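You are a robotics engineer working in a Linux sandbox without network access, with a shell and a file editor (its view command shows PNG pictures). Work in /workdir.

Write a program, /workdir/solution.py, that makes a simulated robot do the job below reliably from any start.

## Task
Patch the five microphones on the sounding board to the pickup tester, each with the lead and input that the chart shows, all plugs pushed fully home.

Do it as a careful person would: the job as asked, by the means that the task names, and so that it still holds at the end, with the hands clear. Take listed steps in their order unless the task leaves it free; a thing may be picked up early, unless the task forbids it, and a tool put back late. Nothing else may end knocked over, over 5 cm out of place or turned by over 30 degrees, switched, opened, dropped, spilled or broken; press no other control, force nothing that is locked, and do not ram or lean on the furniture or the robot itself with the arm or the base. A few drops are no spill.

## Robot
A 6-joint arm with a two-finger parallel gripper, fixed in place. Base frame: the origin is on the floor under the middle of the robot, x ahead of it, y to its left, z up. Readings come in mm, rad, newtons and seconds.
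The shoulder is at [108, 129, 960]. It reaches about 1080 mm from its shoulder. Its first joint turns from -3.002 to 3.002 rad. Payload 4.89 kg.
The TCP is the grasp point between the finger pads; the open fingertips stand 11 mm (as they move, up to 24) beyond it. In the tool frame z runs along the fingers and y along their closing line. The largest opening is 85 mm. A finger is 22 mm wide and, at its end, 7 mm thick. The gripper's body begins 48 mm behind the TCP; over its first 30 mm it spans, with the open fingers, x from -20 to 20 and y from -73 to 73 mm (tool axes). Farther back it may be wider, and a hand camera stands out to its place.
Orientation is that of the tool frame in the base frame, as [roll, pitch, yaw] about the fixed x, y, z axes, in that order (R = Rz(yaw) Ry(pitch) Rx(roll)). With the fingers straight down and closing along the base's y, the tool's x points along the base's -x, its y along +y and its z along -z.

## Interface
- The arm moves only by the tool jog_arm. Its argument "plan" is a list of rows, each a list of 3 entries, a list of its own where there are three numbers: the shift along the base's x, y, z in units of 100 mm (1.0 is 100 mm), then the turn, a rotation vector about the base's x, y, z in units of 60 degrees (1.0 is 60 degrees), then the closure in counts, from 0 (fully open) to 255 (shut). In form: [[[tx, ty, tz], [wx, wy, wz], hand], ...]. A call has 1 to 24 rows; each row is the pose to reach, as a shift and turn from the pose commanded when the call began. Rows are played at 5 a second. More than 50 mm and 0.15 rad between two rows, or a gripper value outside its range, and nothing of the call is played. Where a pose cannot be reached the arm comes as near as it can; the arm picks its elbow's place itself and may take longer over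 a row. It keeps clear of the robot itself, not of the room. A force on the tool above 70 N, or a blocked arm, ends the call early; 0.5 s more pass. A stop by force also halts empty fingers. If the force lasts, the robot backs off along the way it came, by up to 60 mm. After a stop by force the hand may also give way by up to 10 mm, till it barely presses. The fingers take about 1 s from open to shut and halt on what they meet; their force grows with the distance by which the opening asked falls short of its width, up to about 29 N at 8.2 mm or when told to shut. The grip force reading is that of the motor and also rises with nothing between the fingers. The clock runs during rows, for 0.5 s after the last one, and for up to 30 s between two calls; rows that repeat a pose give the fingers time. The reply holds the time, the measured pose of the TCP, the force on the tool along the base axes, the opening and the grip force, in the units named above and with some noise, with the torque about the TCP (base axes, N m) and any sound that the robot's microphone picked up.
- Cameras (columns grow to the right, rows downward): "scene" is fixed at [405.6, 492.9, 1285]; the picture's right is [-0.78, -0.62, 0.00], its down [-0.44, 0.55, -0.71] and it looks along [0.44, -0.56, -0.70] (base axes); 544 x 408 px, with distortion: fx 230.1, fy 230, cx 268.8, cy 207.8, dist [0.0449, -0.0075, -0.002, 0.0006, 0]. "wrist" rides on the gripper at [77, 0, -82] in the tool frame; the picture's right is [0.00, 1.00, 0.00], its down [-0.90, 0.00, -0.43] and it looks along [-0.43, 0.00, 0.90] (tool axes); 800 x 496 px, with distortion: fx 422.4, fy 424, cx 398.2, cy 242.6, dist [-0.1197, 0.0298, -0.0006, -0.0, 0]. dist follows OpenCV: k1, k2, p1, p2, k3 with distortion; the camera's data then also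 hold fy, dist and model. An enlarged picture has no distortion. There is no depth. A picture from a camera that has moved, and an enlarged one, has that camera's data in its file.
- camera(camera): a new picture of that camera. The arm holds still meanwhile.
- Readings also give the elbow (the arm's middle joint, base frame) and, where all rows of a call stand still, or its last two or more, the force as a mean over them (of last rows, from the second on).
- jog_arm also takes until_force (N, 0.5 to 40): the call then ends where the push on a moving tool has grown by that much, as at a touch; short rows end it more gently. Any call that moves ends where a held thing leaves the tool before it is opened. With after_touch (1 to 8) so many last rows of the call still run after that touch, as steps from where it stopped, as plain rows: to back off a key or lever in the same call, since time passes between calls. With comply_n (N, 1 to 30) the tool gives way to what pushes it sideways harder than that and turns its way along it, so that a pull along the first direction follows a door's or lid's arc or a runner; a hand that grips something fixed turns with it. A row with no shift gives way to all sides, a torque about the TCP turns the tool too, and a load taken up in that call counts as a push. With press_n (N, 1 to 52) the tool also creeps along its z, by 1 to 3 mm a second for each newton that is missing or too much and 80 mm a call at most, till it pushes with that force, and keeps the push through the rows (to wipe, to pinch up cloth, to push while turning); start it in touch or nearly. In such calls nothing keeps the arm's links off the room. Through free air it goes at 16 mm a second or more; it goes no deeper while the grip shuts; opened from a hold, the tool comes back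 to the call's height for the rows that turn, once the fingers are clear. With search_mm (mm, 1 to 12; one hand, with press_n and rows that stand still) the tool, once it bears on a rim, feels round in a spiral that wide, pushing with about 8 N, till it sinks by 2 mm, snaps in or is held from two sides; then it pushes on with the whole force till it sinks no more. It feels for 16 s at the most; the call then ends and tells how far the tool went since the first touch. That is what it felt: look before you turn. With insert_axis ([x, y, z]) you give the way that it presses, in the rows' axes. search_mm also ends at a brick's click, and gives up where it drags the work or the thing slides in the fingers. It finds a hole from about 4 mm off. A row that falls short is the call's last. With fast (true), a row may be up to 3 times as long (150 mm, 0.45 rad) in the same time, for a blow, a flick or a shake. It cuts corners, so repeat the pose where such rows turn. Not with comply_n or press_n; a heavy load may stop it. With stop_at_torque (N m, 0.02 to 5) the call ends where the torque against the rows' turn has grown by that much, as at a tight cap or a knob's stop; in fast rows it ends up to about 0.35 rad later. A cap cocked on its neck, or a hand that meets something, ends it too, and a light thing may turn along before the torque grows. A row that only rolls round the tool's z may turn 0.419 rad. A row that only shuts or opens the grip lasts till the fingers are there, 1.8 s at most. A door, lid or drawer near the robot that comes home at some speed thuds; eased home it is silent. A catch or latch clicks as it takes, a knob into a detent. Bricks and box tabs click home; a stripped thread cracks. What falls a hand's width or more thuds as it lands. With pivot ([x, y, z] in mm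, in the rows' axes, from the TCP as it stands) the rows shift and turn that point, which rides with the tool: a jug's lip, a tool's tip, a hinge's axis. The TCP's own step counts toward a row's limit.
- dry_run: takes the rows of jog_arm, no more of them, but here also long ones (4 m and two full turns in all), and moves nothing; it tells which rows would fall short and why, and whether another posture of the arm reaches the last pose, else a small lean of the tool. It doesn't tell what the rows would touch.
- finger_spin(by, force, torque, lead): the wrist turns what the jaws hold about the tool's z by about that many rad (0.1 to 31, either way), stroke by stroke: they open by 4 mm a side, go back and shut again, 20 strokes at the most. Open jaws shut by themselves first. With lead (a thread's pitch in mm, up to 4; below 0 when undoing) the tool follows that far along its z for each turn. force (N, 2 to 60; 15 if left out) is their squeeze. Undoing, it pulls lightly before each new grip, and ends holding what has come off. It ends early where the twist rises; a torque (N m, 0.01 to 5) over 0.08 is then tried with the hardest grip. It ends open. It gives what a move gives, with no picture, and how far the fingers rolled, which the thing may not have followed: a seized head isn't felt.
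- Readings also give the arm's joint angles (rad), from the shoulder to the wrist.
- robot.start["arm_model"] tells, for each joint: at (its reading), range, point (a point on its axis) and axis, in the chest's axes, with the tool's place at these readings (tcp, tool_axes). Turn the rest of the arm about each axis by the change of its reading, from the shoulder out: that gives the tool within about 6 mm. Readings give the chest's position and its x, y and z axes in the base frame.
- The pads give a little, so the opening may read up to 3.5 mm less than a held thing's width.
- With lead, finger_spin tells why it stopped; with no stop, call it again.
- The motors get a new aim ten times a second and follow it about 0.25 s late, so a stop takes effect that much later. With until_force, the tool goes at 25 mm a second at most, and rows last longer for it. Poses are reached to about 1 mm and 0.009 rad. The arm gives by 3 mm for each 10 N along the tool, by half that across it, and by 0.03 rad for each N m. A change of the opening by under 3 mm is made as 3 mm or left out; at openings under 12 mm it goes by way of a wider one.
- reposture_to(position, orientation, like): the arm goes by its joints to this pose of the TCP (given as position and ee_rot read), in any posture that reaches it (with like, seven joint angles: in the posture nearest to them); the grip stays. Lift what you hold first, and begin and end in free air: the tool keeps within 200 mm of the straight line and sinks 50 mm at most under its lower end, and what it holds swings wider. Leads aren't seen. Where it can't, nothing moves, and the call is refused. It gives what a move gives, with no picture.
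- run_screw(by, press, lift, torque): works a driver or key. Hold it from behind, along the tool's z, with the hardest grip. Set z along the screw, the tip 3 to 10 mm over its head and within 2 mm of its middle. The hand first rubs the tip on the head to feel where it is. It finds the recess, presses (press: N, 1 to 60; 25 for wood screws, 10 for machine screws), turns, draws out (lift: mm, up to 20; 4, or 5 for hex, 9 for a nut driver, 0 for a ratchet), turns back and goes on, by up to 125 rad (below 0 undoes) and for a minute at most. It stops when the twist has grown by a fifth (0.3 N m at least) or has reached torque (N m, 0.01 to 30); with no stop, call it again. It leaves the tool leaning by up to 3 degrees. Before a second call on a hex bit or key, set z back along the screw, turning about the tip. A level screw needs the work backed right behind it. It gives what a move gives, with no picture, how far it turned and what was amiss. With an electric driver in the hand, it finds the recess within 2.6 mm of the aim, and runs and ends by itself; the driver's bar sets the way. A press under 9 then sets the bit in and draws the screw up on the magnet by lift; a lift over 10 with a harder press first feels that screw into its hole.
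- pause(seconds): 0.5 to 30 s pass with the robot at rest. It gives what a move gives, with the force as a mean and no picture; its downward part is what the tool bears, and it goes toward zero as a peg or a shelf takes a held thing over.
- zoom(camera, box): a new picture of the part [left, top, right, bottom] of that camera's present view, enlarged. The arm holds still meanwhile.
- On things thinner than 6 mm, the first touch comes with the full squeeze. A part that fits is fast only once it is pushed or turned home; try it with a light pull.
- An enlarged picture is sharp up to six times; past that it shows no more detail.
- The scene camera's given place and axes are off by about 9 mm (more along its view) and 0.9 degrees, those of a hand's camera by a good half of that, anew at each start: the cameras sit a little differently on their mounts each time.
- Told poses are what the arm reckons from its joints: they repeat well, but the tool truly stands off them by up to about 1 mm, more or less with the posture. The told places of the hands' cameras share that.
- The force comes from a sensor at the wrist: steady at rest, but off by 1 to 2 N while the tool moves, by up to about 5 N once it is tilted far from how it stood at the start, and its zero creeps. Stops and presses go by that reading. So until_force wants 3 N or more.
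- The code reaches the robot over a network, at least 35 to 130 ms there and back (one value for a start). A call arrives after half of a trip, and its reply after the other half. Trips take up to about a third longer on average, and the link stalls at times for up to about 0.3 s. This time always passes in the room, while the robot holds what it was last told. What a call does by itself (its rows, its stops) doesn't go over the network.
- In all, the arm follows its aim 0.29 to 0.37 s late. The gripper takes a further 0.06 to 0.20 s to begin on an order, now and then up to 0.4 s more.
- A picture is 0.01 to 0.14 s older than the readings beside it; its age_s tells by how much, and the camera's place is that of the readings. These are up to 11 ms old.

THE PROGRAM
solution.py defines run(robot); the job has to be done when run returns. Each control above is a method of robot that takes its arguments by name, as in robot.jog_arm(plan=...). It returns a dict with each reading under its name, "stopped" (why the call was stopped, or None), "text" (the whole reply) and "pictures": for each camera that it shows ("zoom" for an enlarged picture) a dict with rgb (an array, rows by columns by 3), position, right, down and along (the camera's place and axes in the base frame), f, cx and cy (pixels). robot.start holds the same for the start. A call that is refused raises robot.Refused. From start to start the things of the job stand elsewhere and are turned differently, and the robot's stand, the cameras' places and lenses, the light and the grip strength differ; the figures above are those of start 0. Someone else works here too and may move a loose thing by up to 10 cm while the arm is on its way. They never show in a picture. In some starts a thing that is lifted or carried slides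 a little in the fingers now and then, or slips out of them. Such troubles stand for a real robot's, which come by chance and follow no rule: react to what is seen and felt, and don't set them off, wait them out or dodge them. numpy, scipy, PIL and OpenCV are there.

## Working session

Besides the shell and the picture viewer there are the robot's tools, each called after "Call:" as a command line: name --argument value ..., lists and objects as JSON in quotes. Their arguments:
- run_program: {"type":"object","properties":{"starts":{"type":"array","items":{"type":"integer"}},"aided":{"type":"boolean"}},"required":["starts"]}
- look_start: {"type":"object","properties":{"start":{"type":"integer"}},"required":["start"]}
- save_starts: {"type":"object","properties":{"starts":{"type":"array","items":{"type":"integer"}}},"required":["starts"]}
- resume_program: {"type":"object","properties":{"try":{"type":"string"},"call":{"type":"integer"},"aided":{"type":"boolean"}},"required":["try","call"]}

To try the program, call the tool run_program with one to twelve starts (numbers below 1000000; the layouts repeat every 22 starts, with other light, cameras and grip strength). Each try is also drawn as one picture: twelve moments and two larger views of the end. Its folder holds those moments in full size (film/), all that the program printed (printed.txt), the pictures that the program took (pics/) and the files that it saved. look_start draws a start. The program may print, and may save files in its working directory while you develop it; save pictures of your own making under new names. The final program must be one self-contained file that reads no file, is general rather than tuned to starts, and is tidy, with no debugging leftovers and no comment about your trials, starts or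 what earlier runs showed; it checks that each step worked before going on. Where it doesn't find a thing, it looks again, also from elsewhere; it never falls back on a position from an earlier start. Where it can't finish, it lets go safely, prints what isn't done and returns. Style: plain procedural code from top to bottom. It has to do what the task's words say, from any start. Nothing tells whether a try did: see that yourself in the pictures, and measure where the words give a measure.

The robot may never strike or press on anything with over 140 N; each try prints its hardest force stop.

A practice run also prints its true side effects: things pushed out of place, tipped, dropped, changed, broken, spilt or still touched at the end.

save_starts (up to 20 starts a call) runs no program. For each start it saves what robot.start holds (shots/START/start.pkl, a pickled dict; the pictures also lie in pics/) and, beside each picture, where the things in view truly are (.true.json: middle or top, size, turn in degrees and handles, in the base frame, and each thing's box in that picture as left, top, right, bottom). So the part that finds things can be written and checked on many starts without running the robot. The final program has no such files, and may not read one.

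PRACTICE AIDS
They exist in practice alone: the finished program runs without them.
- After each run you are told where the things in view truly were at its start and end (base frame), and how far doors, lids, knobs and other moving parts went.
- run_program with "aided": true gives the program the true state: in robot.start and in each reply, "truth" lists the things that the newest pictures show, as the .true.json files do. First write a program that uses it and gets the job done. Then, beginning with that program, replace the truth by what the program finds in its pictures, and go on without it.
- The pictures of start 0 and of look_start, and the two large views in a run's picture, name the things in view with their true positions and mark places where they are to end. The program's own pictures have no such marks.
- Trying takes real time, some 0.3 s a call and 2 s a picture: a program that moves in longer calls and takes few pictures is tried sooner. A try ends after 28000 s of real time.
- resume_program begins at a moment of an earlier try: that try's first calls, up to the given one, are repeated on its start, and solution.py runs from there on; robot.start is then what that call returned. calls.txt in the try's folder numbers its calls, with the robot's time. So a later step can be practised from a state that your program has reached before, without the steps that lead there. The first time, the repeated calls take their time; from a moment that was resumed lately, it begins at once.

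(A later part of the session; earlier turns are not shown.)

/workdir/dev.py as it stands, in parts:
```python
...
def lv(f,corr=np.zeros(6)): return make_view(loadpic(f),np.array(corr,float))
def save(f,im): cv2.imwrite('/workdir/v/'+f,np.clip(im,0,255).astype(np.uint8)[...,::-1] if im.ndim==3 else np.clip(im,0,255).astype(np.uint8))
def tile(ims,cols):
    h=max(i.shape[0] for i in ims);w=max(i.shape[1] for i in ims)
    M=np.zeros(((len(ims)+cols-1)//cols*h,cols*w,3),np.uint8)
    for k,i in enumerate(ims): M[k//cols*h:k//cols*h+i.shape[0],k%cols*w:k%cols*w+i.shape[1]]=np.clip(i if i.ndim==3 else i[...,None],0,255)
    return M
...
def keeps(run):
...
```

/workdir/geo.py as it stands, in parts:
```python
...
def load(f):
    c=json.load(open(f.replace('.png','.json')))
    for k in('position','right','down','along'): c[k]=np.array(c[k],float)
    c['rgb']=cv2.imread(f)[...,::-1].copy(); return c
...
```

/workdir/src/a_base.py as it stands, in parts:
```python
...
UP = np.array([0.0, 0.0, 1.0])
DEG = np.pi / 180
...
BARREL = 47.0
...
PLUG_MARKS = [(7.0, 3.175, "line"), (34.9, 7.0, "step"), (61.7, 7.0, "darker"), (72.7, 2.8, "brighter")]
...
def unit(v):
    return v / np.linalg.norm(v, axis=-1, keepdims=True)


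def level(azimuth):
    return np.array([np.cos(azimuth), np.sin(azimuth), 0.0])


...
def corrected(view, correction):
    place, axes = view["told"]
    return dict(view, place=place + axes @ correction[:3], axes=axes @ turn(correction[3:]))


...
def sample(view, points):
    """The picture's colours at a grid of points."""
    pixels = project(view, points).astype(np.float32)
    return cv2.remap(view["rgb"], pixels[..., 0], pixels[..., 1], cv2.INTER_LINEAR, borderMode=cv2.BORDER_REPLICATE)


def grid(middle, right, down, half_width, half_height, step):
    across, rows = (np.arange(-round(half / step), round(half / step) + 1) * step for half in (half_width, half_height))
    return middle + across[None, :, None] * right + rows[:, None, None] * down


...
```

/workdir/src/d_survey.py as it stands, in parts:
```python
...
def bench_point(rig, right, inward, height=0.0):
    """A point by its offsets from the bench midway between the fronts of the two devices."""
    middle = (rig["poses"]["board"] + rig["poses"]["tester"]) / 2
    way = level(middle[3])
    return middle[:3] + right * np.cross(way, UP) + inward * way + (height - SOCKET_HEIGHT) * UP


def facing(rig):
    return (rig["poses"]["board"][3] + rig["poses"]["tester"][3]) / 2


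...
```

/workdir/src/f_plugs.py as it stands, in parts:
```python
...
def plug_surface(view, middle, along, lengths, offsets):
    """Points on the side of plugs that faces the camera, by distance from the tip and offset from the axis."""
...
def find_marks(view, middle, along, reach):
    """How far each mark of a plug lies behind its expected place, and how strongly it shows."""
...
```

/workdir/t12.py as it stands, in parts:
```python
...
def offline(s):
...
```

```bash
cd /workdir && cat src/b_dev.py src/d_survey.py src/e_chart.py; cat exp/e5.py exp/e4.py exp/log.py dev.py mk.sh
```

```text
# -------------------------------------------------- the board and the tester

def sockets(name, pose):
    """The five sockets of a device whose pose is its middle socket and the way in."""
    return pose[:3] + np.outer(np.arange(-2, 3) * DEVICES[name]["pitch"], np.cross(level(pose[3]), UP))


def label_scores(view, name, middle, azimuth, half, step):
    """How well the device's row of five labels fits around each point of a level grid."""
    device, inward = DEVICES[name], level(azimuth)
    points = grid(middle, np.cross(inward, UP), -inward, half + 2.5 * device["pitch"], half + 15, step)
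    image = device["ink"] * sample(view, points).min(axis=2)
    image += np.indices(image.shape).sum(axis=0) % 2 * 6.0
    seen = in_picture(view, points)
    size = 2 * round(10.5 / step) + 1
    total = 0
    for i, character in enumerate(device["labels"]):
        template = ndimage.gaussian_filter(glyph(character, LABEL_HEIGHT / step, size), 0.8 / step)
        total = total + np.roll(match(image, template) * seen, round((2 - i) * device["pitch"] / step), axis=1)
    return total / 5, points


def find_device(view, name, middle):
    """Rough pose of a device from its labels, or None. The middle is a point on the bench."""
    device = DEVICES[name]
    rise = (SOCKET_HEIGHT + device["top"]) * UP

    def best(around, azimuths, half, step):
        found = []
        for azimuth in azimuths:
            score, points = label_scores(view, name, around, azimuth, half, step)
            found.append((score.max(), azimuth, points.reshape(-1, 3)[score.argmax()]))
        return max(found, key=lambda entry: entry[0])

    facing = azimuth_of(view["axes"][:, 2])
    _, azimuth, point = best(middle + rise, facing + np.arange(-60, 61, 2) * DEG, 300, 2.0)
    score, azimuth, point = best(point, azimuth + np.arange(-2, 2.1, 0.5) * DEG, 8, 1.0)
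    if score < 0.5:
        return None
    return np.append(point - device["top"] * UP - device["back"] * level(azimuth), azimuth)


def socket_template(name, step):
    """A hexagonal nut round a dark hole: dark on a microphone, bright on the tester."""
    x, y, _ = np.moveaxis(grid(np.zeros(3), np.eye(3)[0], np.eye(3)[1], 9.5, 9.5, step), -1, 0)
    radius = np.hypot(x, y)
    across = np.maximum(abs(x), 0.5 * abs(x) + 0.866 * abs(y))
    face, nut, rim, hole = (1.0, 0.2, 0.9, 0.1) if name == "board" else (0.35, 1.0, 1.0, 0.1)
    shade = np.select([radius < 3.8, radius < 4.4, across < 6.6], [hole, rim, nut], face)
    return ndimage.gaussian_filter(shade, 0.4 / step).astype(np.float32)


def spot_sockets(view, name, pose, slack):
    """Pixels of the sockets that show clearly, by their index. The row is found first, then each socket."""
    step, right = 0.25, np.cross(level(pose[3]), UP)
    template = socket_template(name, step)
    scores = [match(sample(view, grid(socket, right, -UP, 9.5 + slack, 9.5 + slack, step))[..., :2].mean(axis=2), template)
              for socket in sockets(name, pose)]
    row = ndimage.gaussian_filter(sum(ndimage.maximum_filter(score, 40) for score in scores), 6)
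    near = ndimage.maximum_filter(row == row.max(), 80)
    found = {}
    for index, socket in enumerate(sockets(name, pose)):
        score, shift = peak(scores[index] * near)
        spot = socket + step * (shift[0] * right - shift[1] * UP)
        if score > 0.7 and in_picture(view, grid(spot, right, UP, 9, 9, 9)).all():
            found[index] = project(view, spot)
    return found


def calibrate(sightings, poses, correction):
    """Fit the camera's mounting error and both devices' poses to all socket sightings."""
    guess = np.concatenate([correction, poses["board"], poses["tester"]])

    def errors(x):
        result = [x[:3] / 5.0, x[3:6] / 0.01, (x[6:] - guess[6:]) / np.tile([20, 20, 5, 0.05], 2), [(x[8] - x[12]) / 0.3]]
        for view, name, found in sightings:
            points = sockets(name, x[6:10] if name == "board" else x[10:14])[list(found)]
            view = corrected(view, x[:6])
            scale = np.linalg.norm(points - view["place"], axis=1, keepdims=True) / view["focal"][0]
            result.append(((project(view, points) - np.array(list(found.values()))) * scale / 0.3).ravel())
        return np.concatenate(result)

    fit = least_squares(errors, guess, loss="soft_l1", x_scale="jac")
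    return dict(board=fit.x[6:10], tester=fit.x[10:14]), fit.x[:6], 0.3 * np.sqrt(np.mean(fit.fun[15:] ** 2))


# ----------------------------------------------------------------- the survey

def bench_point(rig, right, inward, height=0.0):
    """A point by its offsets from the bench midway between the fronts of the two devices."""
    middle = (rig["poses"]["board"] + rig["poses"]["tester"]) / 2
    way = level(middle[3])
    return middle[:3] + right * np.cross(way, UP) + inward * way + (height - SOCKET_HEIGHT) * UP


def facing(rig):
    return (rig["poses"]["board"][3] + rig["poses"]["tester"][3]) / 2


def search_devices(rig):
    """Look over the reach of the arm from high up until both devices are found."""
    rise_to(rig, 1130)
    poses = {}
    for bearing, distance, azimuth in LOOKOUTS:
        target, axes = distance * level(bearing * DEG) + BENCH_HEIGHT * UP, tool_axes(azimuth * DEG, 45 * DEG)
        place = viewpoint(rig, target, axes, 500, 5 * DEG)
        if joints_for(rig, place, axes) is None:
            continue
        move(rig, np.append(place[:2], 1130), tool_axes(azimuth * DEG, 15 * DEG), rest=0)
        aim_at(rig, target, axes, 500, 5 * DEG)
        view = snap(rig)
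        for name in DEVICES.keys() - poses.keys():
            pose = find_device(view, name, target)
            if pose is not None:
                poses[name] = pose
        if len(poses) == len(DEVICES):
            rig["poses"] = poses
            return
        rise_to(rig, 1130)
    raise Trouble("the sounding board and the tester were not both found")


def swing_round(rig, axes):
    """If the hand has far to turn to these axes, turn it high over the free part of the bench."""
    if axes[:, 1] @ pose_of(rig["now"])[1][:, 1] < 0.3:
        rise_to(rig, bench_point(rig, 0, 0, 150)[2])
        move(rig, bench_point(rig, -40, -110, 220), tool_axes(azimuth_of(np.cross(UP, axes[:, 1]))), rest=0)


def survey_sockets(rig):
    """See the sockets with the hand in very different attitudes, and fit camera and devices to that."""
    sightings = []
    for name, azimuth, lean, roll in SURVEY:
        pose = rig["poses"][name]
        axes = tool_axes(pose[3] + azimuth * DEG, lean * DEG, roll * DEG)
        swing_round(rig, axes)
        if aim_at(rig, pose[:3], axes, 210, 5 * DEG):
            view = snap(rig)
            found = spot_sockets(view, name, pose, 28)
            if len(found) >= 4:
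                sightings.append((view, name, found))
                rig["poses"], rig["correction"], _ = calibrate(sightings, rig["poses"], rig["correction"])
    sightings = [(view, name, spot_sockets(corrected(view, rig["correction"]), name, rig["poses"][name], 3))
                 for view, name, _ in sightings]
    sightings = [entry for entry in sightings if len(entry[2]) >= 3]
    if len(sightings) < 5 or len({name for _, name, _ in sightings}) < 2:
        return False
    rig["poses"], rig["correction"], misfit = calibrate(sightings, rig["poses"], rig["correction"])
    print("sockets seen in %d pictures, misfit %.2f mm" % (len(sightings), misfit))
    return misfit < 0.4


# ------------------------------------------------------------------ the chart

def hue_fit(rgb):
    """For each lead colour, how nearly (0 to 1) the pixels have it."""
    hsv = cv2.cvtColor(np.float32(rgb).reshape(1, -1, 3) / 255, cv2.COLOR_RGB2HSV)[0]
    hue, saturation = hsv[:, 0], hsv[:, 1]
    fits = [np.clip(1.6 - abs((hue - middle + 180) % 360 - 180) / spread, 0, 1) * np.clip((saturation - least) / 0.12, 0, 1)
            for middle, spread, least in HUES.values()]
    fits.append(np.clip((0.30 - saturation) / 0.12, 0, 1))
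    return np.stack(fits, -1).reshape(*np.shape(rgb)[:-1], len(COLOURS))


def find_column(image, characters):
    """The characters of an evenly spaced column, top first, with their pixels; None if there is none."""
    scores = np.array([np.max([match(image, ndimage.gaussian_filter(glyph(character, height, height + 7 | 1), 1))
                               for height in (16, 18, 20, 23, 26, 30)], axis=0) for character in characters])
    best = scores.max(axis=0)
    spots = np.argwhere((best == ndimage.maximum_filter(best, 15)) & (best > 0.6))
    scores = ndimage.maximum_filter(scores, (1, 11, 5))
    found = []
    for top, bottom in itertools.combinations(spots, 2):
        drop, drift = bottom - top
        if 90 < drop < 260 and abs(drift) < 0.5 * drop:
            places = np.linspace(top, bottom, len(characters)).round().astype(int)
            table = scores[:, places[:, 0], places[:, 1]].T
            rows, order = linear_sum_assignment(table, maximize=True)
            if table[rows, order].min() > 0.6 and np.array_equal(order, table.argmax(axis=1)):
                found.append((table[rows, order].sum(), [characters[i] for i in order], places))
    return max(found, key=lambda entry: entry[0])[1:] if found else None


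def parse_chart(view, middle):
    """For each lead colour the index of its socket on each device, or None. The chart stands near the middle."""
    sight = unit(middle - view["place"])
    right = unit(np.cross(sight, UP))
    image = sample(view, grid(middle, right, np.cross(sight, right), 400, 220, 1.2))
    columns = [find_column(device["ink"] * image.min(axis=2), device["labels"]) for device in DEVICES.values()]
    if any(column is None for column in columns):
        return None
    (letters, starts), (digits, ends) = columns
    bars = np.linspace(starts, ends, 40)[10:30].round().astype(int)
    colours = np.median(image[bars[..., 0], bars[..., 1]], axis=0)
    paper = colours[colours.min(axis=1).argmax()]
    fits = hue_fit(colours / paper * 200)
    rows, order = linear_sum_assignment(fits, maximize=True)
    if fits[rows, order].min() < 0.5:
        return None
    return {COLOURS[order[row]]: dict(board=DEVICES["board"]["labels"].index(letters[row]),
                                      tester=DEVICES["tester"]["labels"].index(digits[row])) for row in rows}


def read_chart(rig):
    for right, inward, distance, swing in CHART_VIEWS:
        middle, axes = bench_point(rig, right, inward, 130), tool_axes(facing(rig) + (180 + swing) * DEG, -40 * DEG)
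        swing_round(rig, axes)
        rise_to(rig, bench_point(rig, 0, 0, 200)[2])
        if aim_at(rig, middle, axes, distance, 9 * DEG):
            chart = parse_chart(snap(rig), middle)
            if chart:
                return chart
    raise Trouble("the chart could not be read")


def run(robot):
    rig=start_rig(robot)
    search_devices(rig)
    survey_sockets(rig)
    rig['chart']=read_chart(rig)
    skip=[]
    for n in range(14):
        plugs=look_over_bench(rig)
        todo=[]
        for p in plugs:
            c=p['colour']; free=[d for d in DEVICES if c not in rig['plugged'][d]]
            u,w=bench_offsets(rig,p['middle'])
            if not free: continue
            name=free[0] if len(free)==1 else 'board' if u<0 else 'tester'
            if (c,name) in skip: continue
            first=(name=='board')==(c in('red','white'))
            rank=np.mean([bench_offsets(rig,q['middle'])[1] for q in plugs if q['colour']==c])
            todo.append((-rank-1000*(len(free)==1)-first,p,name))
        0 and log('seen',' '.join('%s(%.0f,%.0f,%.0f)%.2f'%(p['colour'][0],*bench_offsets(rig,p['middle']),wrap(azimuth_of(p['along'])-facing(rig))/DEG,p['score']) for p in plugs))
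        if not todo: break
        _,p,name=min(todo,key=lambda t:t[0]); c=p['colour']
        try:
            seen=look_closely(rig,p)
            if not seen: raise Trouble('gone')
            p,clutter=seen
            L=(0,10,20,30,40)[n%5]
            global grasp_options
            old=grasp_options
            grasp_options=lambda *a:[o for o in old(*a) if o['lean']==L]
            g=plan_grasp(rig,p,clutter,name)
            grasp_options=old
            g=g or plan_grasp(rig,p,clutter,name)
            if not g: raise Trouble('no grasp')
            log('==',c,name,{k:round(float(g[k]),1) for k in ('twist','lean','roll','bite','trapped')})
            hold=take(rig,p,g)
            roll=insertion_roll(rig,g['hold'],c,name)
            carry(rig,hold,c,name,roll)
            log('carried',rig['now']['width'],roll/DEG)
            hold=measure_hold(rig,hold)
            a,b=[(0,0),(0,1.5),(0,-1.5),(1.5,0),(0,2.5),(0,-2.5),(-2.5,0),(0,3.5),(0,-3.5),(3.5,0)][n%10]
            log('offset',a,b)
            push_home(rig,hold,c,name,roll,a*level(facing(rig)-np.pi/2)+b*UP) or push_home(rig,hold,c,name,roll)
            rig['plugged'][name].append(c)
            let_go(rig)
        except Trouble as e:
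            log('trouble',c,name,str(e)); skip.append((c,name))
            let_go(rig)
    print(rig['plugged'])
def run(robot):
    rig=start_rig(robot)
    search_devices(rig)
    survey_sockets(rig)
    rig['chart']=read_chart(rig)
    skip=[]
    for n in range(14):
        plugs=look_over_bench(rig)
        todo=[]
        for p in plugs:
            c=p['colour']; free=[d for d in DEVICES if c not in rig['plugged'][d]]
            u,w=bench_offsets(rig,p['middle'])
            if not free: continue
            name=free[0] if len(free)==1 else 'board' if u<0 else 'tester'
            if (c,name) in skip: continue
            first=(name=='board')==(c in('red','white'))
            rank=np.mean([bench_offsets(rig,q['middle'])[1] for q in plugs if q['colour']==c])
            todo.append((-rank-1000*(len(free)==1)-first,p,name))
        log('seen',' '.join('%s(%.0f,%.0f,%.0f)%.2f'%(p['colour'][0],*bench_offsets(rig,p['middle']),wrap(azimuth_of(p['along'])-facing(rig))/DEG,p['score']) for p in plugs))
        if not todo: break
        _,p,name=min(todo,key=lambda t:t[0]); c=p['colour']
        try:
            seen=look_closely(rig,p)
            if not seen: raise Trouble('gone')
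            p,clutter=seen
            g=plan_grasp(rig,p,clutter,name)
            if not g: raise Trouble('no grasp')
            log('==',c,name,{k:round(float(g[k]),1) for k in ('twist','lean','roll','bite','trapped')})
            hold=take(rig,p,g)
            keep(rig,'shut',hold=hold,colour=c,view=dict(held_picture(rig,hold),rgb=None))
            roll=insertion_roll(rig,g['hold'],c,name)
            carry(rig,hold,c,name,roll)
            log('carried',rig['now']['width'],roll/DEG)
            keep(rig,'pre',hold=hold,colour=c,name=name,view=dict(held_picture(rig,hold),rgb=None))
            push_home(rig,hold,c,name,roll)
            rig['plugged'][name].append(c)
            let_go(rig)
        except Trouble as e:
            log('trouble',c,name,str(e)); skip.append((c,name))
            let_go(rig)
    print(rig['plugged'])
def log(*a):
    print(*[np.round(x, 1).tolist() if isinstance(x, (np.ndarray, list, float, np.floating)) else x for x in a], file=LOGF, flush=True)
LOGF = open('log.txt', 'w')
def keep(rig, tag, **k):
    import pickle
    r = {a: b for a, b in rig['now'].items() if a != 'pictures'}
    with open('keep.pkl', 'ab') as f: pickle.dump(dict(k, tag=tag, now=r, **{x: rig.get(x) for x in ('poses', 'correction', 'mount', 'chart')}, plugged={a: list(b) for a, b in rig['plugged'].items()}), f)
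import glob, json, os, time
for _f in sorted(glob.glob('/workdir/src/[a-z]_*.py')): exec(compile(open(_f).read(),_f,'exec'))
np.set_printoptions(precision=2,suppress=True,linewidth=200)
def loadpic(f):
    c=json.load(open(f.replace('.png','.json')))
    c['rgb']=cv2.imread(f)[...,::-1].copy(); return c
def lv(f,corr=np.zeros(6)): return make_view(loadpic(f),np.array(corr,float))
def save(f,im): cv2.imwrite('/workdir/v/'+f,np.clip(im,0,255).astype(np.uint8)[...,::-1] if im.ndim==3 else np.clip(im,0,255).astype(np.uint8))
def tile(ims,cols):
    h=max(i.shape[0] for i in ims);w=max(i.shape[1] for i in ims)
    M=np.zeros(((len(ims)+cols-1)//cols*h,cols*w,3),np.uint8)
    for k,i in enumerate(ims): M[k//cols*h:k//cols*h+i.shape[0],k%cols*w:k%cols*w+i.shape[1]]=np.clip(i if i.ndim==3 else i[...,None],0,255)
    return M
import pickle
def keeps(run):
    out=[]
    with open(run+'/keep.pkl','rb') as f:
        while True:
            try: out.append(pickle.load(f))
            except EOFError: break
    Z=[(f,json.load(open(f))) for f in sorted(glob.glob(run+'/pics/*zoom.json'))]
    for k in out:
        if 'view' in k:
            v=k['view']
            f=min(Z,key=lambda z:np.linalg.norm(np.array(z[1]['position'])-v['told'][0])+abs(z[1]['cx']-v['centre'][0])+abs(z[1]['cy']-v['centre'][1]))[0]
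            v['rgb']=np.float32(cv2.imread(f.replace('.json','.png'))[...,::-1]); k['file']=f
    return out
#!/bin/bash
cd /workdir; cat src/[a-y]_*.py ${@:-src/z_run.py} > solution.py; python3 -m py_compile solution.py
```

```bash
cd /workdir && ls runs; ls runs/013*; cat runs/013*/log.txt; ls runs/013*/film; ls runs/013*/pics | tr '\n' ' '
```

```text
002_start1
003_start8
005_start8
006_start0
006_start2
007_start0
007_start2
008_start0
008_start2
008_start8
009_start8
010_start1
010_start11
010_start12
010_start14
010_start16
010_start18
010_start20
010_start21
010_start3
010_start5
010_start7
010_start9
011_start0
011_start10
011_start13
011_start15
011_start17
011_start19
011_start2
011_start20
011_start4
011_start6
012_start21
012_start3
013_start15
calls.txt
film
film.png
keep.pkl
log.txt
pics
printed.txt
solution.py
== green tester {'twist': -24.0, 'lean': 0.0, 'roll': -20.0, 'bite': -1.3, 'trapped': 0.0}
down True [0.8, -1.0, 5.6] [-1.0, 0.0, 0.1] 31.3
shut 0.0 [-0.7, 0.0, -0.2] 28.8
trouble green tester the fingers do not hold the plug
== green board {'twist': 0.0, 'lean': 10.0, 'roll': 0.0, 'bite': 3.7, 'trapped': 0.4}
down True [-0.1, -0.1, 4.1] [0.3, -0.3, 1.4] 20.2
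shut 13.7 [0.4, -0.6, 0.9] 37.9
held [-1.3, -1.2, -0.9, -1.2] [0.30000001192092896, 1.100000023841858, 0.699999988079071, 0.5] free 1.0 0.3 1.4 2.4 [2.3, 1.0, 23.9]
carried 14.0 0.0
held [-0.1, -0.0, 0.4, 0.2] [0.5, 1.100000023841858, 0.699999988079071, 0.800000011920929] free 0.9 0.1 1.4 2.7 [2.2, 0.7, 23.9]
offset 0 1.5
push 2.1:2(2,-1) 5.3:0(1,0) 8.1:-0(0,0) 25.0:10(2,-3) 27.7:12(1,-2) 29.7:13(1,-2)* 29.7:22(-0,-2) 29.8:30(-0,-1) 0.6
== blue tester {'twist': 0.0, 'lean': 20.0, 'roll': 0.0, 'bite': 2.2, 'trapped': 0.0}
down False [0.2, 0.0, 0.3] [-0.7, 0.2, 0.2] 19.4
shut 13.7 [-0.5, 0.4, 0.1] 38.1
held [0.2, 0.2, 0.9, 0.3] [0.4000000059604645, 0.800000011920929, 1.0, 0.699999988079071] free 1.6 0.7 3.1 4.7 [-1.5, 1.3, 20.9]
carried 13.7 0.0
held [-0.2, -0.1, 0.6, 0.0] [0.4000000059604645, 0.8999999761581421, 1.0, 0.8999999761581421] free 1.9 0.8 2.9 4.8 [-1.6, 1.4, 20.9]
offset 0 -1.5
push 2.7:2(2,2) 5.7:2(4,2) 8.8:2(4,2) 25.4:9(5,2) 28.2:9(5,3)* 29.7:13(3,3) 29.7:17(5,2) 29.7:24(2,4) 29.7:31(2,4) 9.1
== blue board {'twist': 0.0, 'lean': 0.0, 'roll': 5.0, 'bite': 4.0, 'trapped': 5.5}
down True [0.9, -0.7, 13.5] [-0.5, 0.2, 0.7] 19.4
shut 0.0 [-0.2, 0.2, -0.1] 30.3
trouble blue board the fingers do not hold the plug
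== red board {'twist': 0.0, 'lean': 5.0, 'roll': 0.0, 'bite': 4.0, 'trapped': 5.5}
down True [-0.1, -0.2, 13.8] [0.4, 0.1, 0.2] 20.2
shut 0.0 [0.5, 0.3, 0.3] 30.4
trouble red board the fingers do not hold the plug
== red tester {'twist': 16.0, 'lean': 0.0, 'roll': 10.0, 'bite': 2.9, 'trapped': 0.0}
down False [0.1, 0.1, -0.0] [0.2, 0.6, 0.6] 28.1
shut 14.0 [0.5, 0.0, 0.9] 37.8
held [-0.4, -0.2, -0.1, -0.0] [0.5, 0.800000011920929, 0.800000011920929, 0.5] free 0.2 -0.2 0.2 1.4 [2.0, 0.8, 21.1]
carried 14.0 0.0
held [-0.1, -0.0, 0.2, 0.2] [0.5, 0.800000011920929, 1.0, 0.8999999761581421] free 0.0 -0.3 0.1 1.4 [2.0, 1.1, 21.1]
offset 0 -2.5
push 1.4:5(-1,1) 5.9:2(0,3) 8.8:2(2,2) 22.6:15(1,3) 25.5:15(1,3) 28.2:15(1,2) 30.0:20(-1,3)* 30.0:25(-1,3) 30.0:32(-1,3) 9.8
== yellow board {'twist': 0.0, 'lean': 10.0, 'roll': 0.0, 'bite': 3.7, 'trapped': 0.0}
down True [0.2, -0.0, 0.2] [-0.3, -0.3, 0.8] 20.5
shut 13.7 [-0.1, -0.5, 1.2] 37.6
held [-1.0, -0.8, -0.5, -0.8] [0.4000000059604645, 0.8999999761581421, 1.100000023841858, 0.800000011920929] free 1.6 0.7 1.3 2.6 [2.8, 1.0, 20.2]
carried 13.7 0.0
held [-0.2, -0.0, 0.4, 0.1] [0.5, 1.0, 0.8999999761581421, 1.2000000476837158] free 1.5 0.6 1.2 2.7 [2.8, 0.8, 20.2]
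offset -2.5 0
miss -0.9:9(1,0) -0.8:18(0,1)
push 2.5:1(2,1) 5.5:1(4,0) 8.4:2(3,-0) 26.1:9(4,-0) 27.9:9(4,-1)* 29.3:15(3,-0) 29.3:23(4,-1) 29.3:29(2,1) 6.6
== white board {'twist': 0.0, 'lean': 20.0, 'roll': 0.0, 'bite': 2.2, 'trapped': 0.0}
down False [-0.2, -0.5, 0.1] [0.5, -1.0, 2.1] 19.4
shut 13.7 [0.7, -0.7, 2.0] 37.8
held [-6.8, -5.1, -0.2, -0.6] [0.10000000149011612, 1.2999999523162842, 1.2000000476837158, 0.8999999761581421] free 10.0 -1.7 9.0 33.3 [2.0, 8.5, 21.8]
carried 13.7 0.0
held [-10.2, -8.4, -8.1, -9.8] [0.0, 0.6000000238418579, 0.0, 0.20000000298023224] free 10.6 7.8 2.9 11.0 [10.4, 2.1, 25.4]
offset 0 3.5
push 2.6:0(1,0) 6.1:-0(1,1) 9.3:0(0,0) 12.6:44(-2,2) 5.2
== yellow tester {'twist': 0.0, 'lean': 30.0, 'roll': 0.0, 'bite': 1.0, 'trapped': 0.0}
down False [0.5, 0.1, 0.3] [-1.3, 0.6, 0.3] 19.4
shut 13.7 [-1.6, 0.1, -0.1] 37.3
held [0.2, 0.3, 1.3, 0.5] [0.4000000059604645, 0.4000000059604645, 1.2999999523162842, 0.800000011920929] free 2.0 1.0 4.6 6.9 [-1.7, 1.1, 22.3]
carried 13.7 0.0
held [-0.4, -0.2, 0.8, -0.0] [0.30000001192092896, 0.5, 1.2000000476837158, 1.0] free 2.3 1.0 4.4 7.0 [-1.7, 1.2, 22.2]
offset 0 -3.5
push 0.5:6(-0,2) 6.1:0(2,2) 8.1:2(2,2) 19.8:20(0,4) 24.8:15(2,3) 28.4:15(1,4) 29.9:16(3,4)* 30.0:23(0,4) 30.0:27(-0,5) 9.3
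== white tester {'twist': 0.0, 'lean': 5.0, 'roll': 5.0, 'bite': 3.7, 'trapped': 5.8}
down True [0.4, -0.1, 2.8] [0.1, -0.3, 1.6] 19.4
shut 14.0 [0.1, -0.3, 1.6] 37.9
held [-0.9, -0.9, -0.6, -0.7] [0.5, 0.30000001192092896, 1.100000023841858, 0.8999999761581421] free 0.2 -0.1 0.9 1.7 [-0.2, 1.2, 22.9]
carried 14.0 0.0
held [-0.1, -0.1, 0.3, 0.1] [0.5, 1.7000000476837158, 1.2999999523162842, 1.2000000476837158] free 0.3 -0.1 1.1 1.9 [-0.2, 1.0, 22.9]
offset 3.5 0
push 1.3:4(-3,-1) 5.9:2(-6,-0) 8.8:2(-5,0) 24.8:10(-7,0) 28.0:10(-8,0) 30.0:12(-8,-0)* 30.1:19(-9,0) 30.2:26(-9,-1) 30.3:30(-10,-0) 8.5
00_0s.png
01_25s.png
02_52s.png
03_77s.png
04_103s.png
05_134s.png
06_181s.png
07_228s.png
08_288s.png
09_356s.png
10_444s.png
11_538s.png
000_scene.json 000_scene.png 000_wrist.json 000_wrist.png 005_wrist.json 005_wrist.png 008_wrist.json 008_wrist.png 010_wrist.json 010_wrist.png 017_wrist.json 017_wrist.png 019_wrist.json 019_wrist.png 021_wrist.json 021_wrist.png 024_wrist.json 024_wrist.png 026_wrist.json 026_wrist.png 030_wrist.json 030_wrist.png 035_zoom.json 035_zoom.png 036_zoom.json 036_zoom.png 039_zoom.json 039_zoom.png 061_zoom.json 061_zoom.png 062_zoom.json 062_zoom.png 064_zoom.json 064_zoom.png 073_zoom.json 073_zoom.png 078_zoom.json 078_zoom.png 097_zoom.json 097_zoom.png 098_zoom.json 098_zoom.png 100_zoom.json 100_zoom.png 108_zoom.json 108_zoom.png 113_zoom.json 113_zoom.png 132_zoom.json 132_zoom.png 133_zoom.json 133_zoom.png 136_zoom.json 136_zoom.png 149_zoom.json 149_zoom.png 150_zoom.json 150_zoom.png 153_zoom.json 153_zoom.png 166_zoom.json 166_zoom.png 167_zoom.json 167_zoom.png 169_zoom.json 169_zoom.png 177_zoom.json 177_zoom.png 182_zoom.json 182_zoom.png 200_zoom.json 200_zoom.png 201_zoom.json 201_zoom.png 203_zoom.json 203_zoom.png 211_zoom.json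 211_zoom.png 215_zoom.json 215_zoom.png 236_zoom.json 236_zoom.png 237_zoom.json 237_zoom.png 239_zoom.json 239_zoom.png 247_zoom.json 247_zoom.png 252_zoom.json 252_zoom.png 263_zoom.json 263_zoom.png 264_zoom.json 264_zoom.png 267_zoom.json 267_zoom.png 274_zoom.json 274_zoom.png 279_zoom.json 279_zoom.png 296_zoom.json 296_zoom.png 297_zoom.json 297_zoom.png 299_zoom.json 299_zoom.png 306_zoom.json 306_zoom.png 311_zoom.json 311_zoom.png 328_zoom.json 328_zoom.png 329_zoom.json 329_zoom.png 
```

```bash
cd /workdir && cat mos.py; P=runs/013_start15/pics; python3 mos.py m1.png 3 0 0.62 $P/039_zoom.png $P/136_zoom.png $P/153_zoom.png $P/239_zoom.png $P/247_zoom.png $P/252_zoom.png; sed -n 36,62p runs/013_start15/calls.txt | cut -c1-200
```

```text
import sys,cv2,numpy as np
# usage: mos.py out cols rot scale files...
out,cols,rot,sc=sys.argv[1],int(sys.argv[2]),int(sys.argv[3]),float(sys.argv[4])
ims=[]
for f in sys.argv[5:]:
    im=cv2.imread(f)
    if rot: im=im[::-1,::-1].copy()
    im=cv2.resize(im,None,fx=sc,fy=sc,interpolation=cv2.INTER_AREA if sc<1 else cv2.INTER_CUBIC)
    cv2.putText(im,f.replace('runs/','').replace('pics/','').replace('.png',''),(3,14),0,0.45,(255,0,255),1); ims.append(im)
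h=max(i.shape[0] for i in ims);w=max(i.shape[1] for i in ims)
rows=(len(ims)+cols-1)//cols
M=np.zeros((rows*h,cols*w,3),np.uint8)
for k,i in enumerate(ims): M[k//cols*h:k//cols*h+i.shape[0],k%cols*w:k%cols*w+i.shape[1]]=i
cv2.imwrite(out,M)
36 66.8 s jog_arm
37 67.8 s jog_arm
38 70.3 s jog_arm
39 73.3 s jog_arm
40 75.0 s jog_arm
41 76.6 s jog_arm
42 77.7 s jog_arm
43 78.7 s jog_arm
44 82.6 s jog_arm
45 86.5 s jog_arm
46 88.9 s jog_arm
47 89.0 s zoom
48 89.3 s zoom
49 93.4 s jog_arm
50 93.5 s zoom
51 95.0 s jog_arm
52 96.2 s jog_arm
53 97.2 s jog_arm
54 99.7 s jog_arm
55 103.0 s jog_arm
56 104.7 s jog_arm
57 104.7 s zoom
58 107.6 s jog_arm
59 112.8 s jog_arm
60 115.3 s jog_arm
61 115.3 s zoom
62 116.8 s jog_arm
```

View /workdir/m1.png

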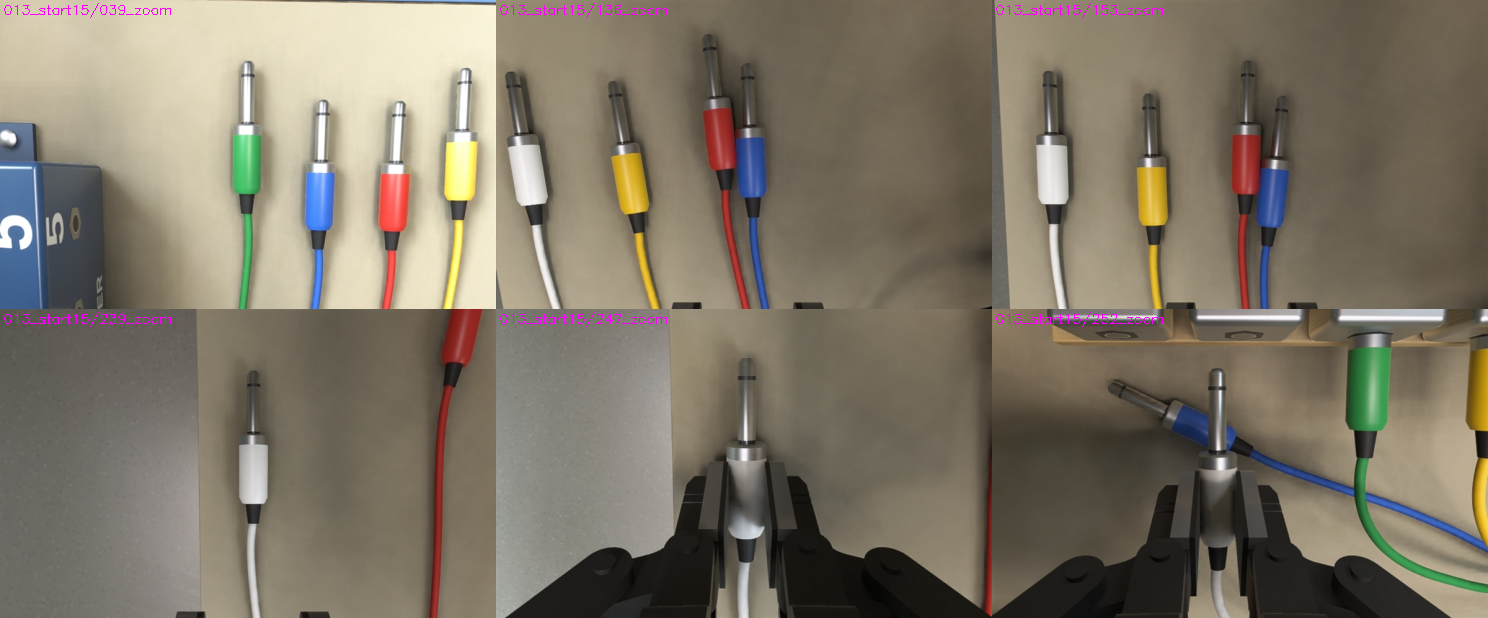

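```bash
cd /workdir && cat t12.py; cat > t16.py <<'E'
from dev import *
import sys
exec(open('t12.py').read().split('if __name__')[0].split('for s in')[0]) if False else None
E
ls runs/010_start7 runs/010_start7/pics | tr '\n' ' '; ls shots/7 shots/7/pics; cat shots/7/pics/000_scene.true.json | head -c 1500
```

```text
from dev import *
import pickle
class R: pass
def offline(s):
    rb=R(); rb.start=pickle.load(open(f'shots/{s}/start.pkl','rb')); rig=start_rig(rb)
    if os.path.exists('runs/011_start%d/rig.pkl'%s):
        rig.update(pickle.load(open('runs/011_start%d/rig.pkl'%s,'rb'))); P=rig['P']
    else:
        rig.update(pickle.load(open('runs/010_start%d/cal.pkl'%s,'rb'))); w=level(facing(rig)); r=np.cross(w,UP)
        v=lv(sorted(glob.glob('runs/010_start%d/pics/*wrist.png'%s))[-3],rig['correction'])
        pts=grid(bench_point(rig,0,-130,7),r,-w,400,170,1.0); rel=pts-bench_point(rig,0,0)
        P=distinct(find_plugs(v,pts,((rel@w<0)|(rel@r>250))&(project(v,pts)[...,1]<290)))
    rig['chart']={c:dict(board=b,tester=t) for c,b,t in (('red',0,1),('white',1,0),('green',2,4),('yellow',3,2),('blue',4,3))}
    rig['plugged']=dict(board=[],tester=[])
    return rig,P[:10]
if __name__=='__main__':
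  for s in range(22):
    if s==8: continue
    rig,P=offline(s); w=level(facing(rig)); r=np.cross(w,UP); o=bench_point(rig,0,0); out=[]; t=time.time()
    for p in sorted(P,key=lambda p:-(p['middle']-o)@w):
        u,ww=(p['middle']-o)@r,(p['middle']-o)@w
        g=plan_grasp(rig,p,np.zeros((0,3)),'board' if u<0 else 'tester')
        if g is None or g['bite']<2.5: out.append('%s(%.0f,%.0f):'%(p['colour'][0],u,ww)+('--' if g is None else 't%d l%d r%d b%.1f'%(g['twist'],g['lean'],g['roll'],g['bite'])))
    print(s,'%.0fs'%(time.time()-t),' | '.join(out))
runs/010_start7: cal.pkl calls.txt film film.png pics printed.txt rig.pkl solution.py  runs/010_start7/pics: 000_scene.json 000_scene.png 000_wrist.json 000_wrist.png 005_wrist.json 005_wrist.png 008_wrist.json 008_wrist.png 010_wrist.json 010_wrist.png 017_wrist.json 017_wrist.png 019_wrist.json 019_wrist.png 022_wrist.json 022_wrist.png 024_wrist.json 024_wrist.png 028_wrist.json 028_wrist.png 033_wrist.json 033_wrist.png 036_wrist.json 036_wrist.png 041_wrist.json 041_wrist.png shots/7:
pics
start.pkl

shots/7/pics:
000_scene.json
000_scene.png
000_scene.true.json
000_wrist.json
000_wrist.png
000_wrist.true.json
{"time_s": 0.0, "things": [{"name": "red patch lead", "centre": [608.0, 280.0, 743.0], "corners": [[463.0, 139.0, 747.0], [754.0, 419.0, 747.0], [754.0, 419.0, 747.0], [463.0, 139.0, 747.0]], "top_z": 747.0, "box": [312, 202, 375, 234]}, {"name": "red jack plug", "centre": [438.0, 115.0, 747.0], "size": [14.0, 14.0, 73.0], "yaw": -50.0, "tilt": 90, "foot_top_z": [740.0, 754.0], "box": [297, 233, 312, 242]}, {"name": "red jack plug", "centre": [779.0, 443.0, 747.0], "size": [14.0, 14.0, 73.0], "yaw": -50.0, "tilt": 90, "foot_top_z": [740.0, 754.0], "box": [374, 197, 385, 203]}, {"name": "white patch lead", "centre":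 [662.0, 215.0, 743.0], "corners": [[813.0, 344.0, 747.0], [813.0, 344.0, 747.0], [511.0, 92.0, 747.0], [511.0, 92.0, 747.0]], "top_z": 747.0, "box": [326, 211, 395, 242]}, {"name": "white jack plug", "centre": [494.0, 62.0, 747.0], "size": [14.0, 14.0, 73.0], "yaw": -32.0, "tilt": 90, "foot_top_z": [740.0, 754.0], "box": [316, 242, 327, 254]}, {"name": "white jack plug", "centre": [833.0, 372.0, 747.0], "size": [14.0, 14.0, 73.0], "yaw": -39.0, "tilt": 90, "foot_top_z": [740.0, 754.0], "box": [394, 204, 401, 212]}, {"name": "green patch lead", "centre": [541.0, 388.0, 743.0], "corners": [[690.0, 524.0, 747.0], [690.0, 524.0, 747.0], [393.0, 250.0, 747.0], [393.0, 250.0, 747.0]], "top_z": 747.0, "box": [293, 191, 356, 217]}, {"name": "green jack plug", "centre": [367.0, 227.0, 747.0], "size": [14.0, 14.0, 73.0], "yaw": -52.0, "tilt": 90, "foot_top_z": [740.0, 754.0]
```

```bash
cd /workdir && cat > t16.py <<'E'
from t12 import *
ims=[]
for s in (2,7,16,18,17,21,9,12):
    rig,P=offline(s); w=level(facing(rig)); r=np.cross(w,UP)
    pts=grid(bench_point(rig,0,-115,4),r,-w,340,160,1.0)
    if os.path.exists('runs/011_start%d/rig.pkl'%s):
        fs=sorted(glob.glob('runs/011_start%d/pics/*zoom.png'%s))[:2]
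        vs=[lv(f,rig['correction']) for f in fs]
        a,b=[sample(v,pts) for v in vs]; a[:,340:]=b[:,340:]
    else:
        a=sample(lv(sorted(glob.glob('runs/010_start%d/pics/*wrist.png'%s))[-3],rig['correction']),pts)
    a=np.ascontiguousarray(a); cv2.putText(a,str(s),(5,25),0,0.9,(255,0,255),2); ims.append(a)
save('hard.png',tile(ims,2))
E
python3 t16.py
```

```text
(no output)
```

View /workdir/v/hard.png

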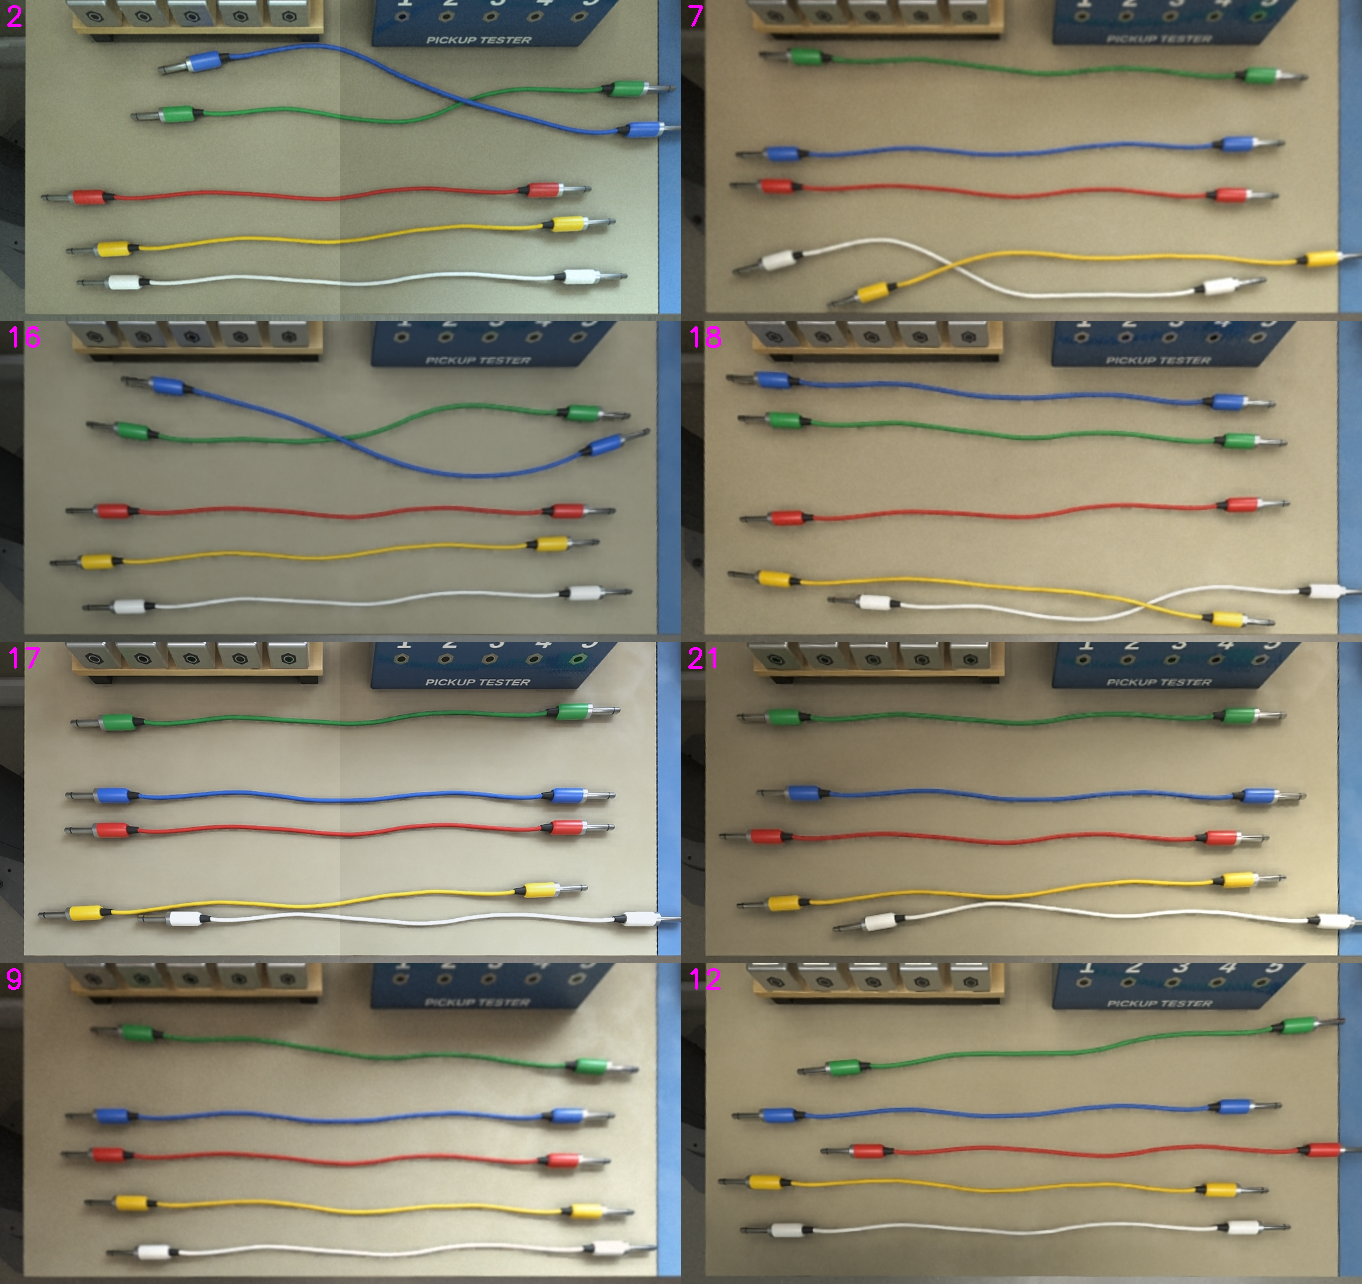

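```bash
cd /workdir && cat t15.py; cat > t17.py <<'E'
from dev import *
K=[k for k in keeps('runs/013_start15') if k['tag']=='held']
ims=[];data=[]
for i,k in enumerate(K):
    view=corrected(dict(k['view'],told=k['mount']),k['correction']); middle,along=k['hold']
    if i==11: middle,along=K[10]['hold']
    side=unit(np.cross(along,view['place']-middle))
    L=np.arange(-6,85,0.1); 
    P=plug_surface(view,middle,along,L,np.arange(-8,8,0.1))
    ims.append(sample(view,P).transpose(1,0,2)[::2])
    sh,st=find_marks(view,middle,along,4)
    print(i,np.arctan2(along[2],along[0])/DEG,sh,st)
    data.append((view,middle,along,sh))
save('marks.png',tile(ims,1)[:,:])
pickle.dump([(v['place'],m,a,s) for v,m,a,s in data],open('marks.pkl','wb'))
E
python3 t17.py
```

```text
from dev import *
import sys
for run in sys.argv[1:]:
  for k in keeps(run):
    if 'view' not in k: continue
    v=corrected(dict(k['view'],told=k['mount']),k['correction']); m0,a0=k['hold']
    sh,_=find_marks(v,m0,a0,12)
    m,a,st,res=fit_held(v,m0,a0); top=np.array([a0[2],0,-a0[0]]); d=m+BARREL*a-m0-BARREL*a0
    print(k['tag'][:3],k['colour'][0],sh,'tip',np.array([d@a0,d[1],d@top]),'pitch %.1f yaw %.1f'%(np.arcsin(a@top)/DEG,np.arcsin(a[1])/DEG),st,res)
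0 10.0 [-1.32 -1.24 -0.88 -1.16] [0.34 1.1  0.74 0.54]
1 10.013148266955302 [-0.12 -0.04  0.4   0.2 ] [0.54 1.14 0.66 0.76]
2 20.0 [0.2  0.24 0.92 0.32] [0.38 0.75 0.96 0.75]
3 20.005262523762116 [-0.2  -0.08  0.6   0.04] [0.4  0.86 0.99 0.87]
4 0.0 [-0.36 -0.24 -0.12  0.  ] [0.55 0.79 0.78 0.47]
5 0.028086549192831507 [-0.12 -0.04  0.16  0.24] [0.52 0.8  1.02 0.88]
6 10.0 [-1.04 -0.84 -0.52 -0.84] [0.37 0.93 1.06 0.8 ]
7 10.011789561205262 [-0.2   0.    0.36  0.08] [0.49 1.02 0.94 1.15]
8 20.0 [-0.76 -0.56 -0.12 -0.68] [0.31 0.09 1.24 0.89]
9 20.188679487718115 [-4.28 -2.8  -3.36 -3.92] [ 0.01  0.81 -0.01  0.04]
10 29.999999999999996 [0.24 0.28 1.28 0.48] [0.38 0.39 1.34 0.82]
11 29.999999999999996 [0.24 0.28 1.28 0.52] [0.28 0.57 1.19 1.04]
12 5.0 [-0.92 -0.92 -0.6  -0.72] [0.45 0.34 1.14 0.88]
13 5.02174945377583 [-0.08 -0.08  0.28  0.12] [0.49 1.69 1.34 1.22]
```

View /workdir/v/marks.png

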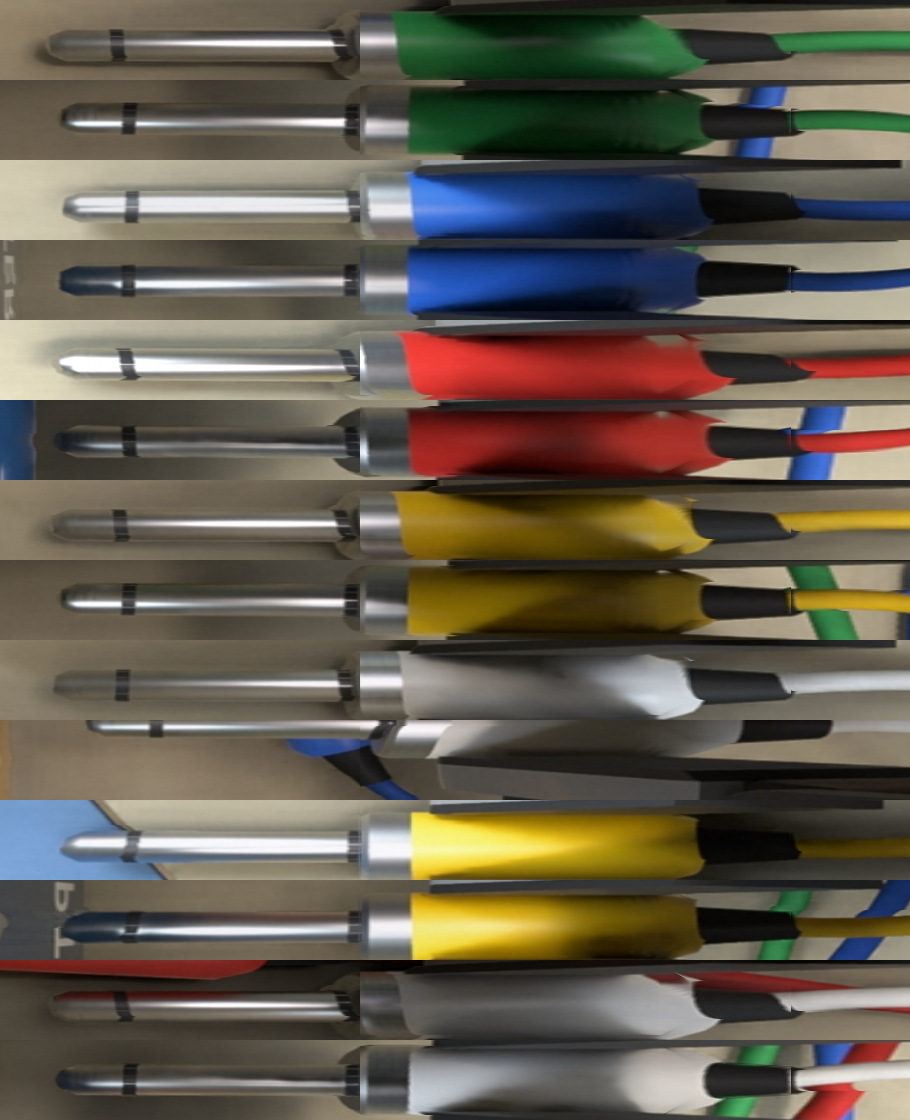

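```bash
cd /workdir && cat > t18.py <<'E'
from dev import *
D=pickle.load(open('marks.pkl','rb')); D=[d for i,d in enumerate(D) if i!=9]
old=np.array([m[:2] for m in PLUG_MARKS])
def err(x):
    s=np.array([7,*x[:3]]); r=np.array([3.175,7,x[3],x[4]]); out=[]
    for (c,m,a,sh),sl in zip(D,x[5:]):
        top=np.array([a[2],0,-a[0]]); ca,ct=(c-m)@a,(c-m)@top
        pa=BARREL-old[:,0]-sh
        at=ca+(pa-ca)*(ct-r)/(ct-old[:,1])
        out.append(at-(BARREL-s+sl))
    return np.concatenate(out)
f=least_squares(err,[35,62,73,6,2.8]+[0]*len(D),loss='soft_l1',f_scale=0.1); print(f.x[:5]); print(f.fun.reshape(-1,4).T)
E
python3 t18.py
```

```text
[34.99 62.97 72.84  5.81  2.95]
[[-0.05  0.01 -0.04  0.03  0.04  0.04  0.01  0.05 -0.04  0.02  0.02 -0.05 -0.04]
 [-0.04  0.02  0.   -0.01  0.    0.04 -0.1  -0.07 -0.16  0.06  0.07  0.04  0.05]
 [ 0.06  0.03 -0.01 -0.02 -0.   -0.04  0.01  0.01  0.07 -0.03 -0.02 -0.   -0.03]
 [ 0.03 -0.07  0.05  0.   -0.04 -0.04  0.05  0.01  0.09 -0.04 -0.07  0.01  0.02]]
```

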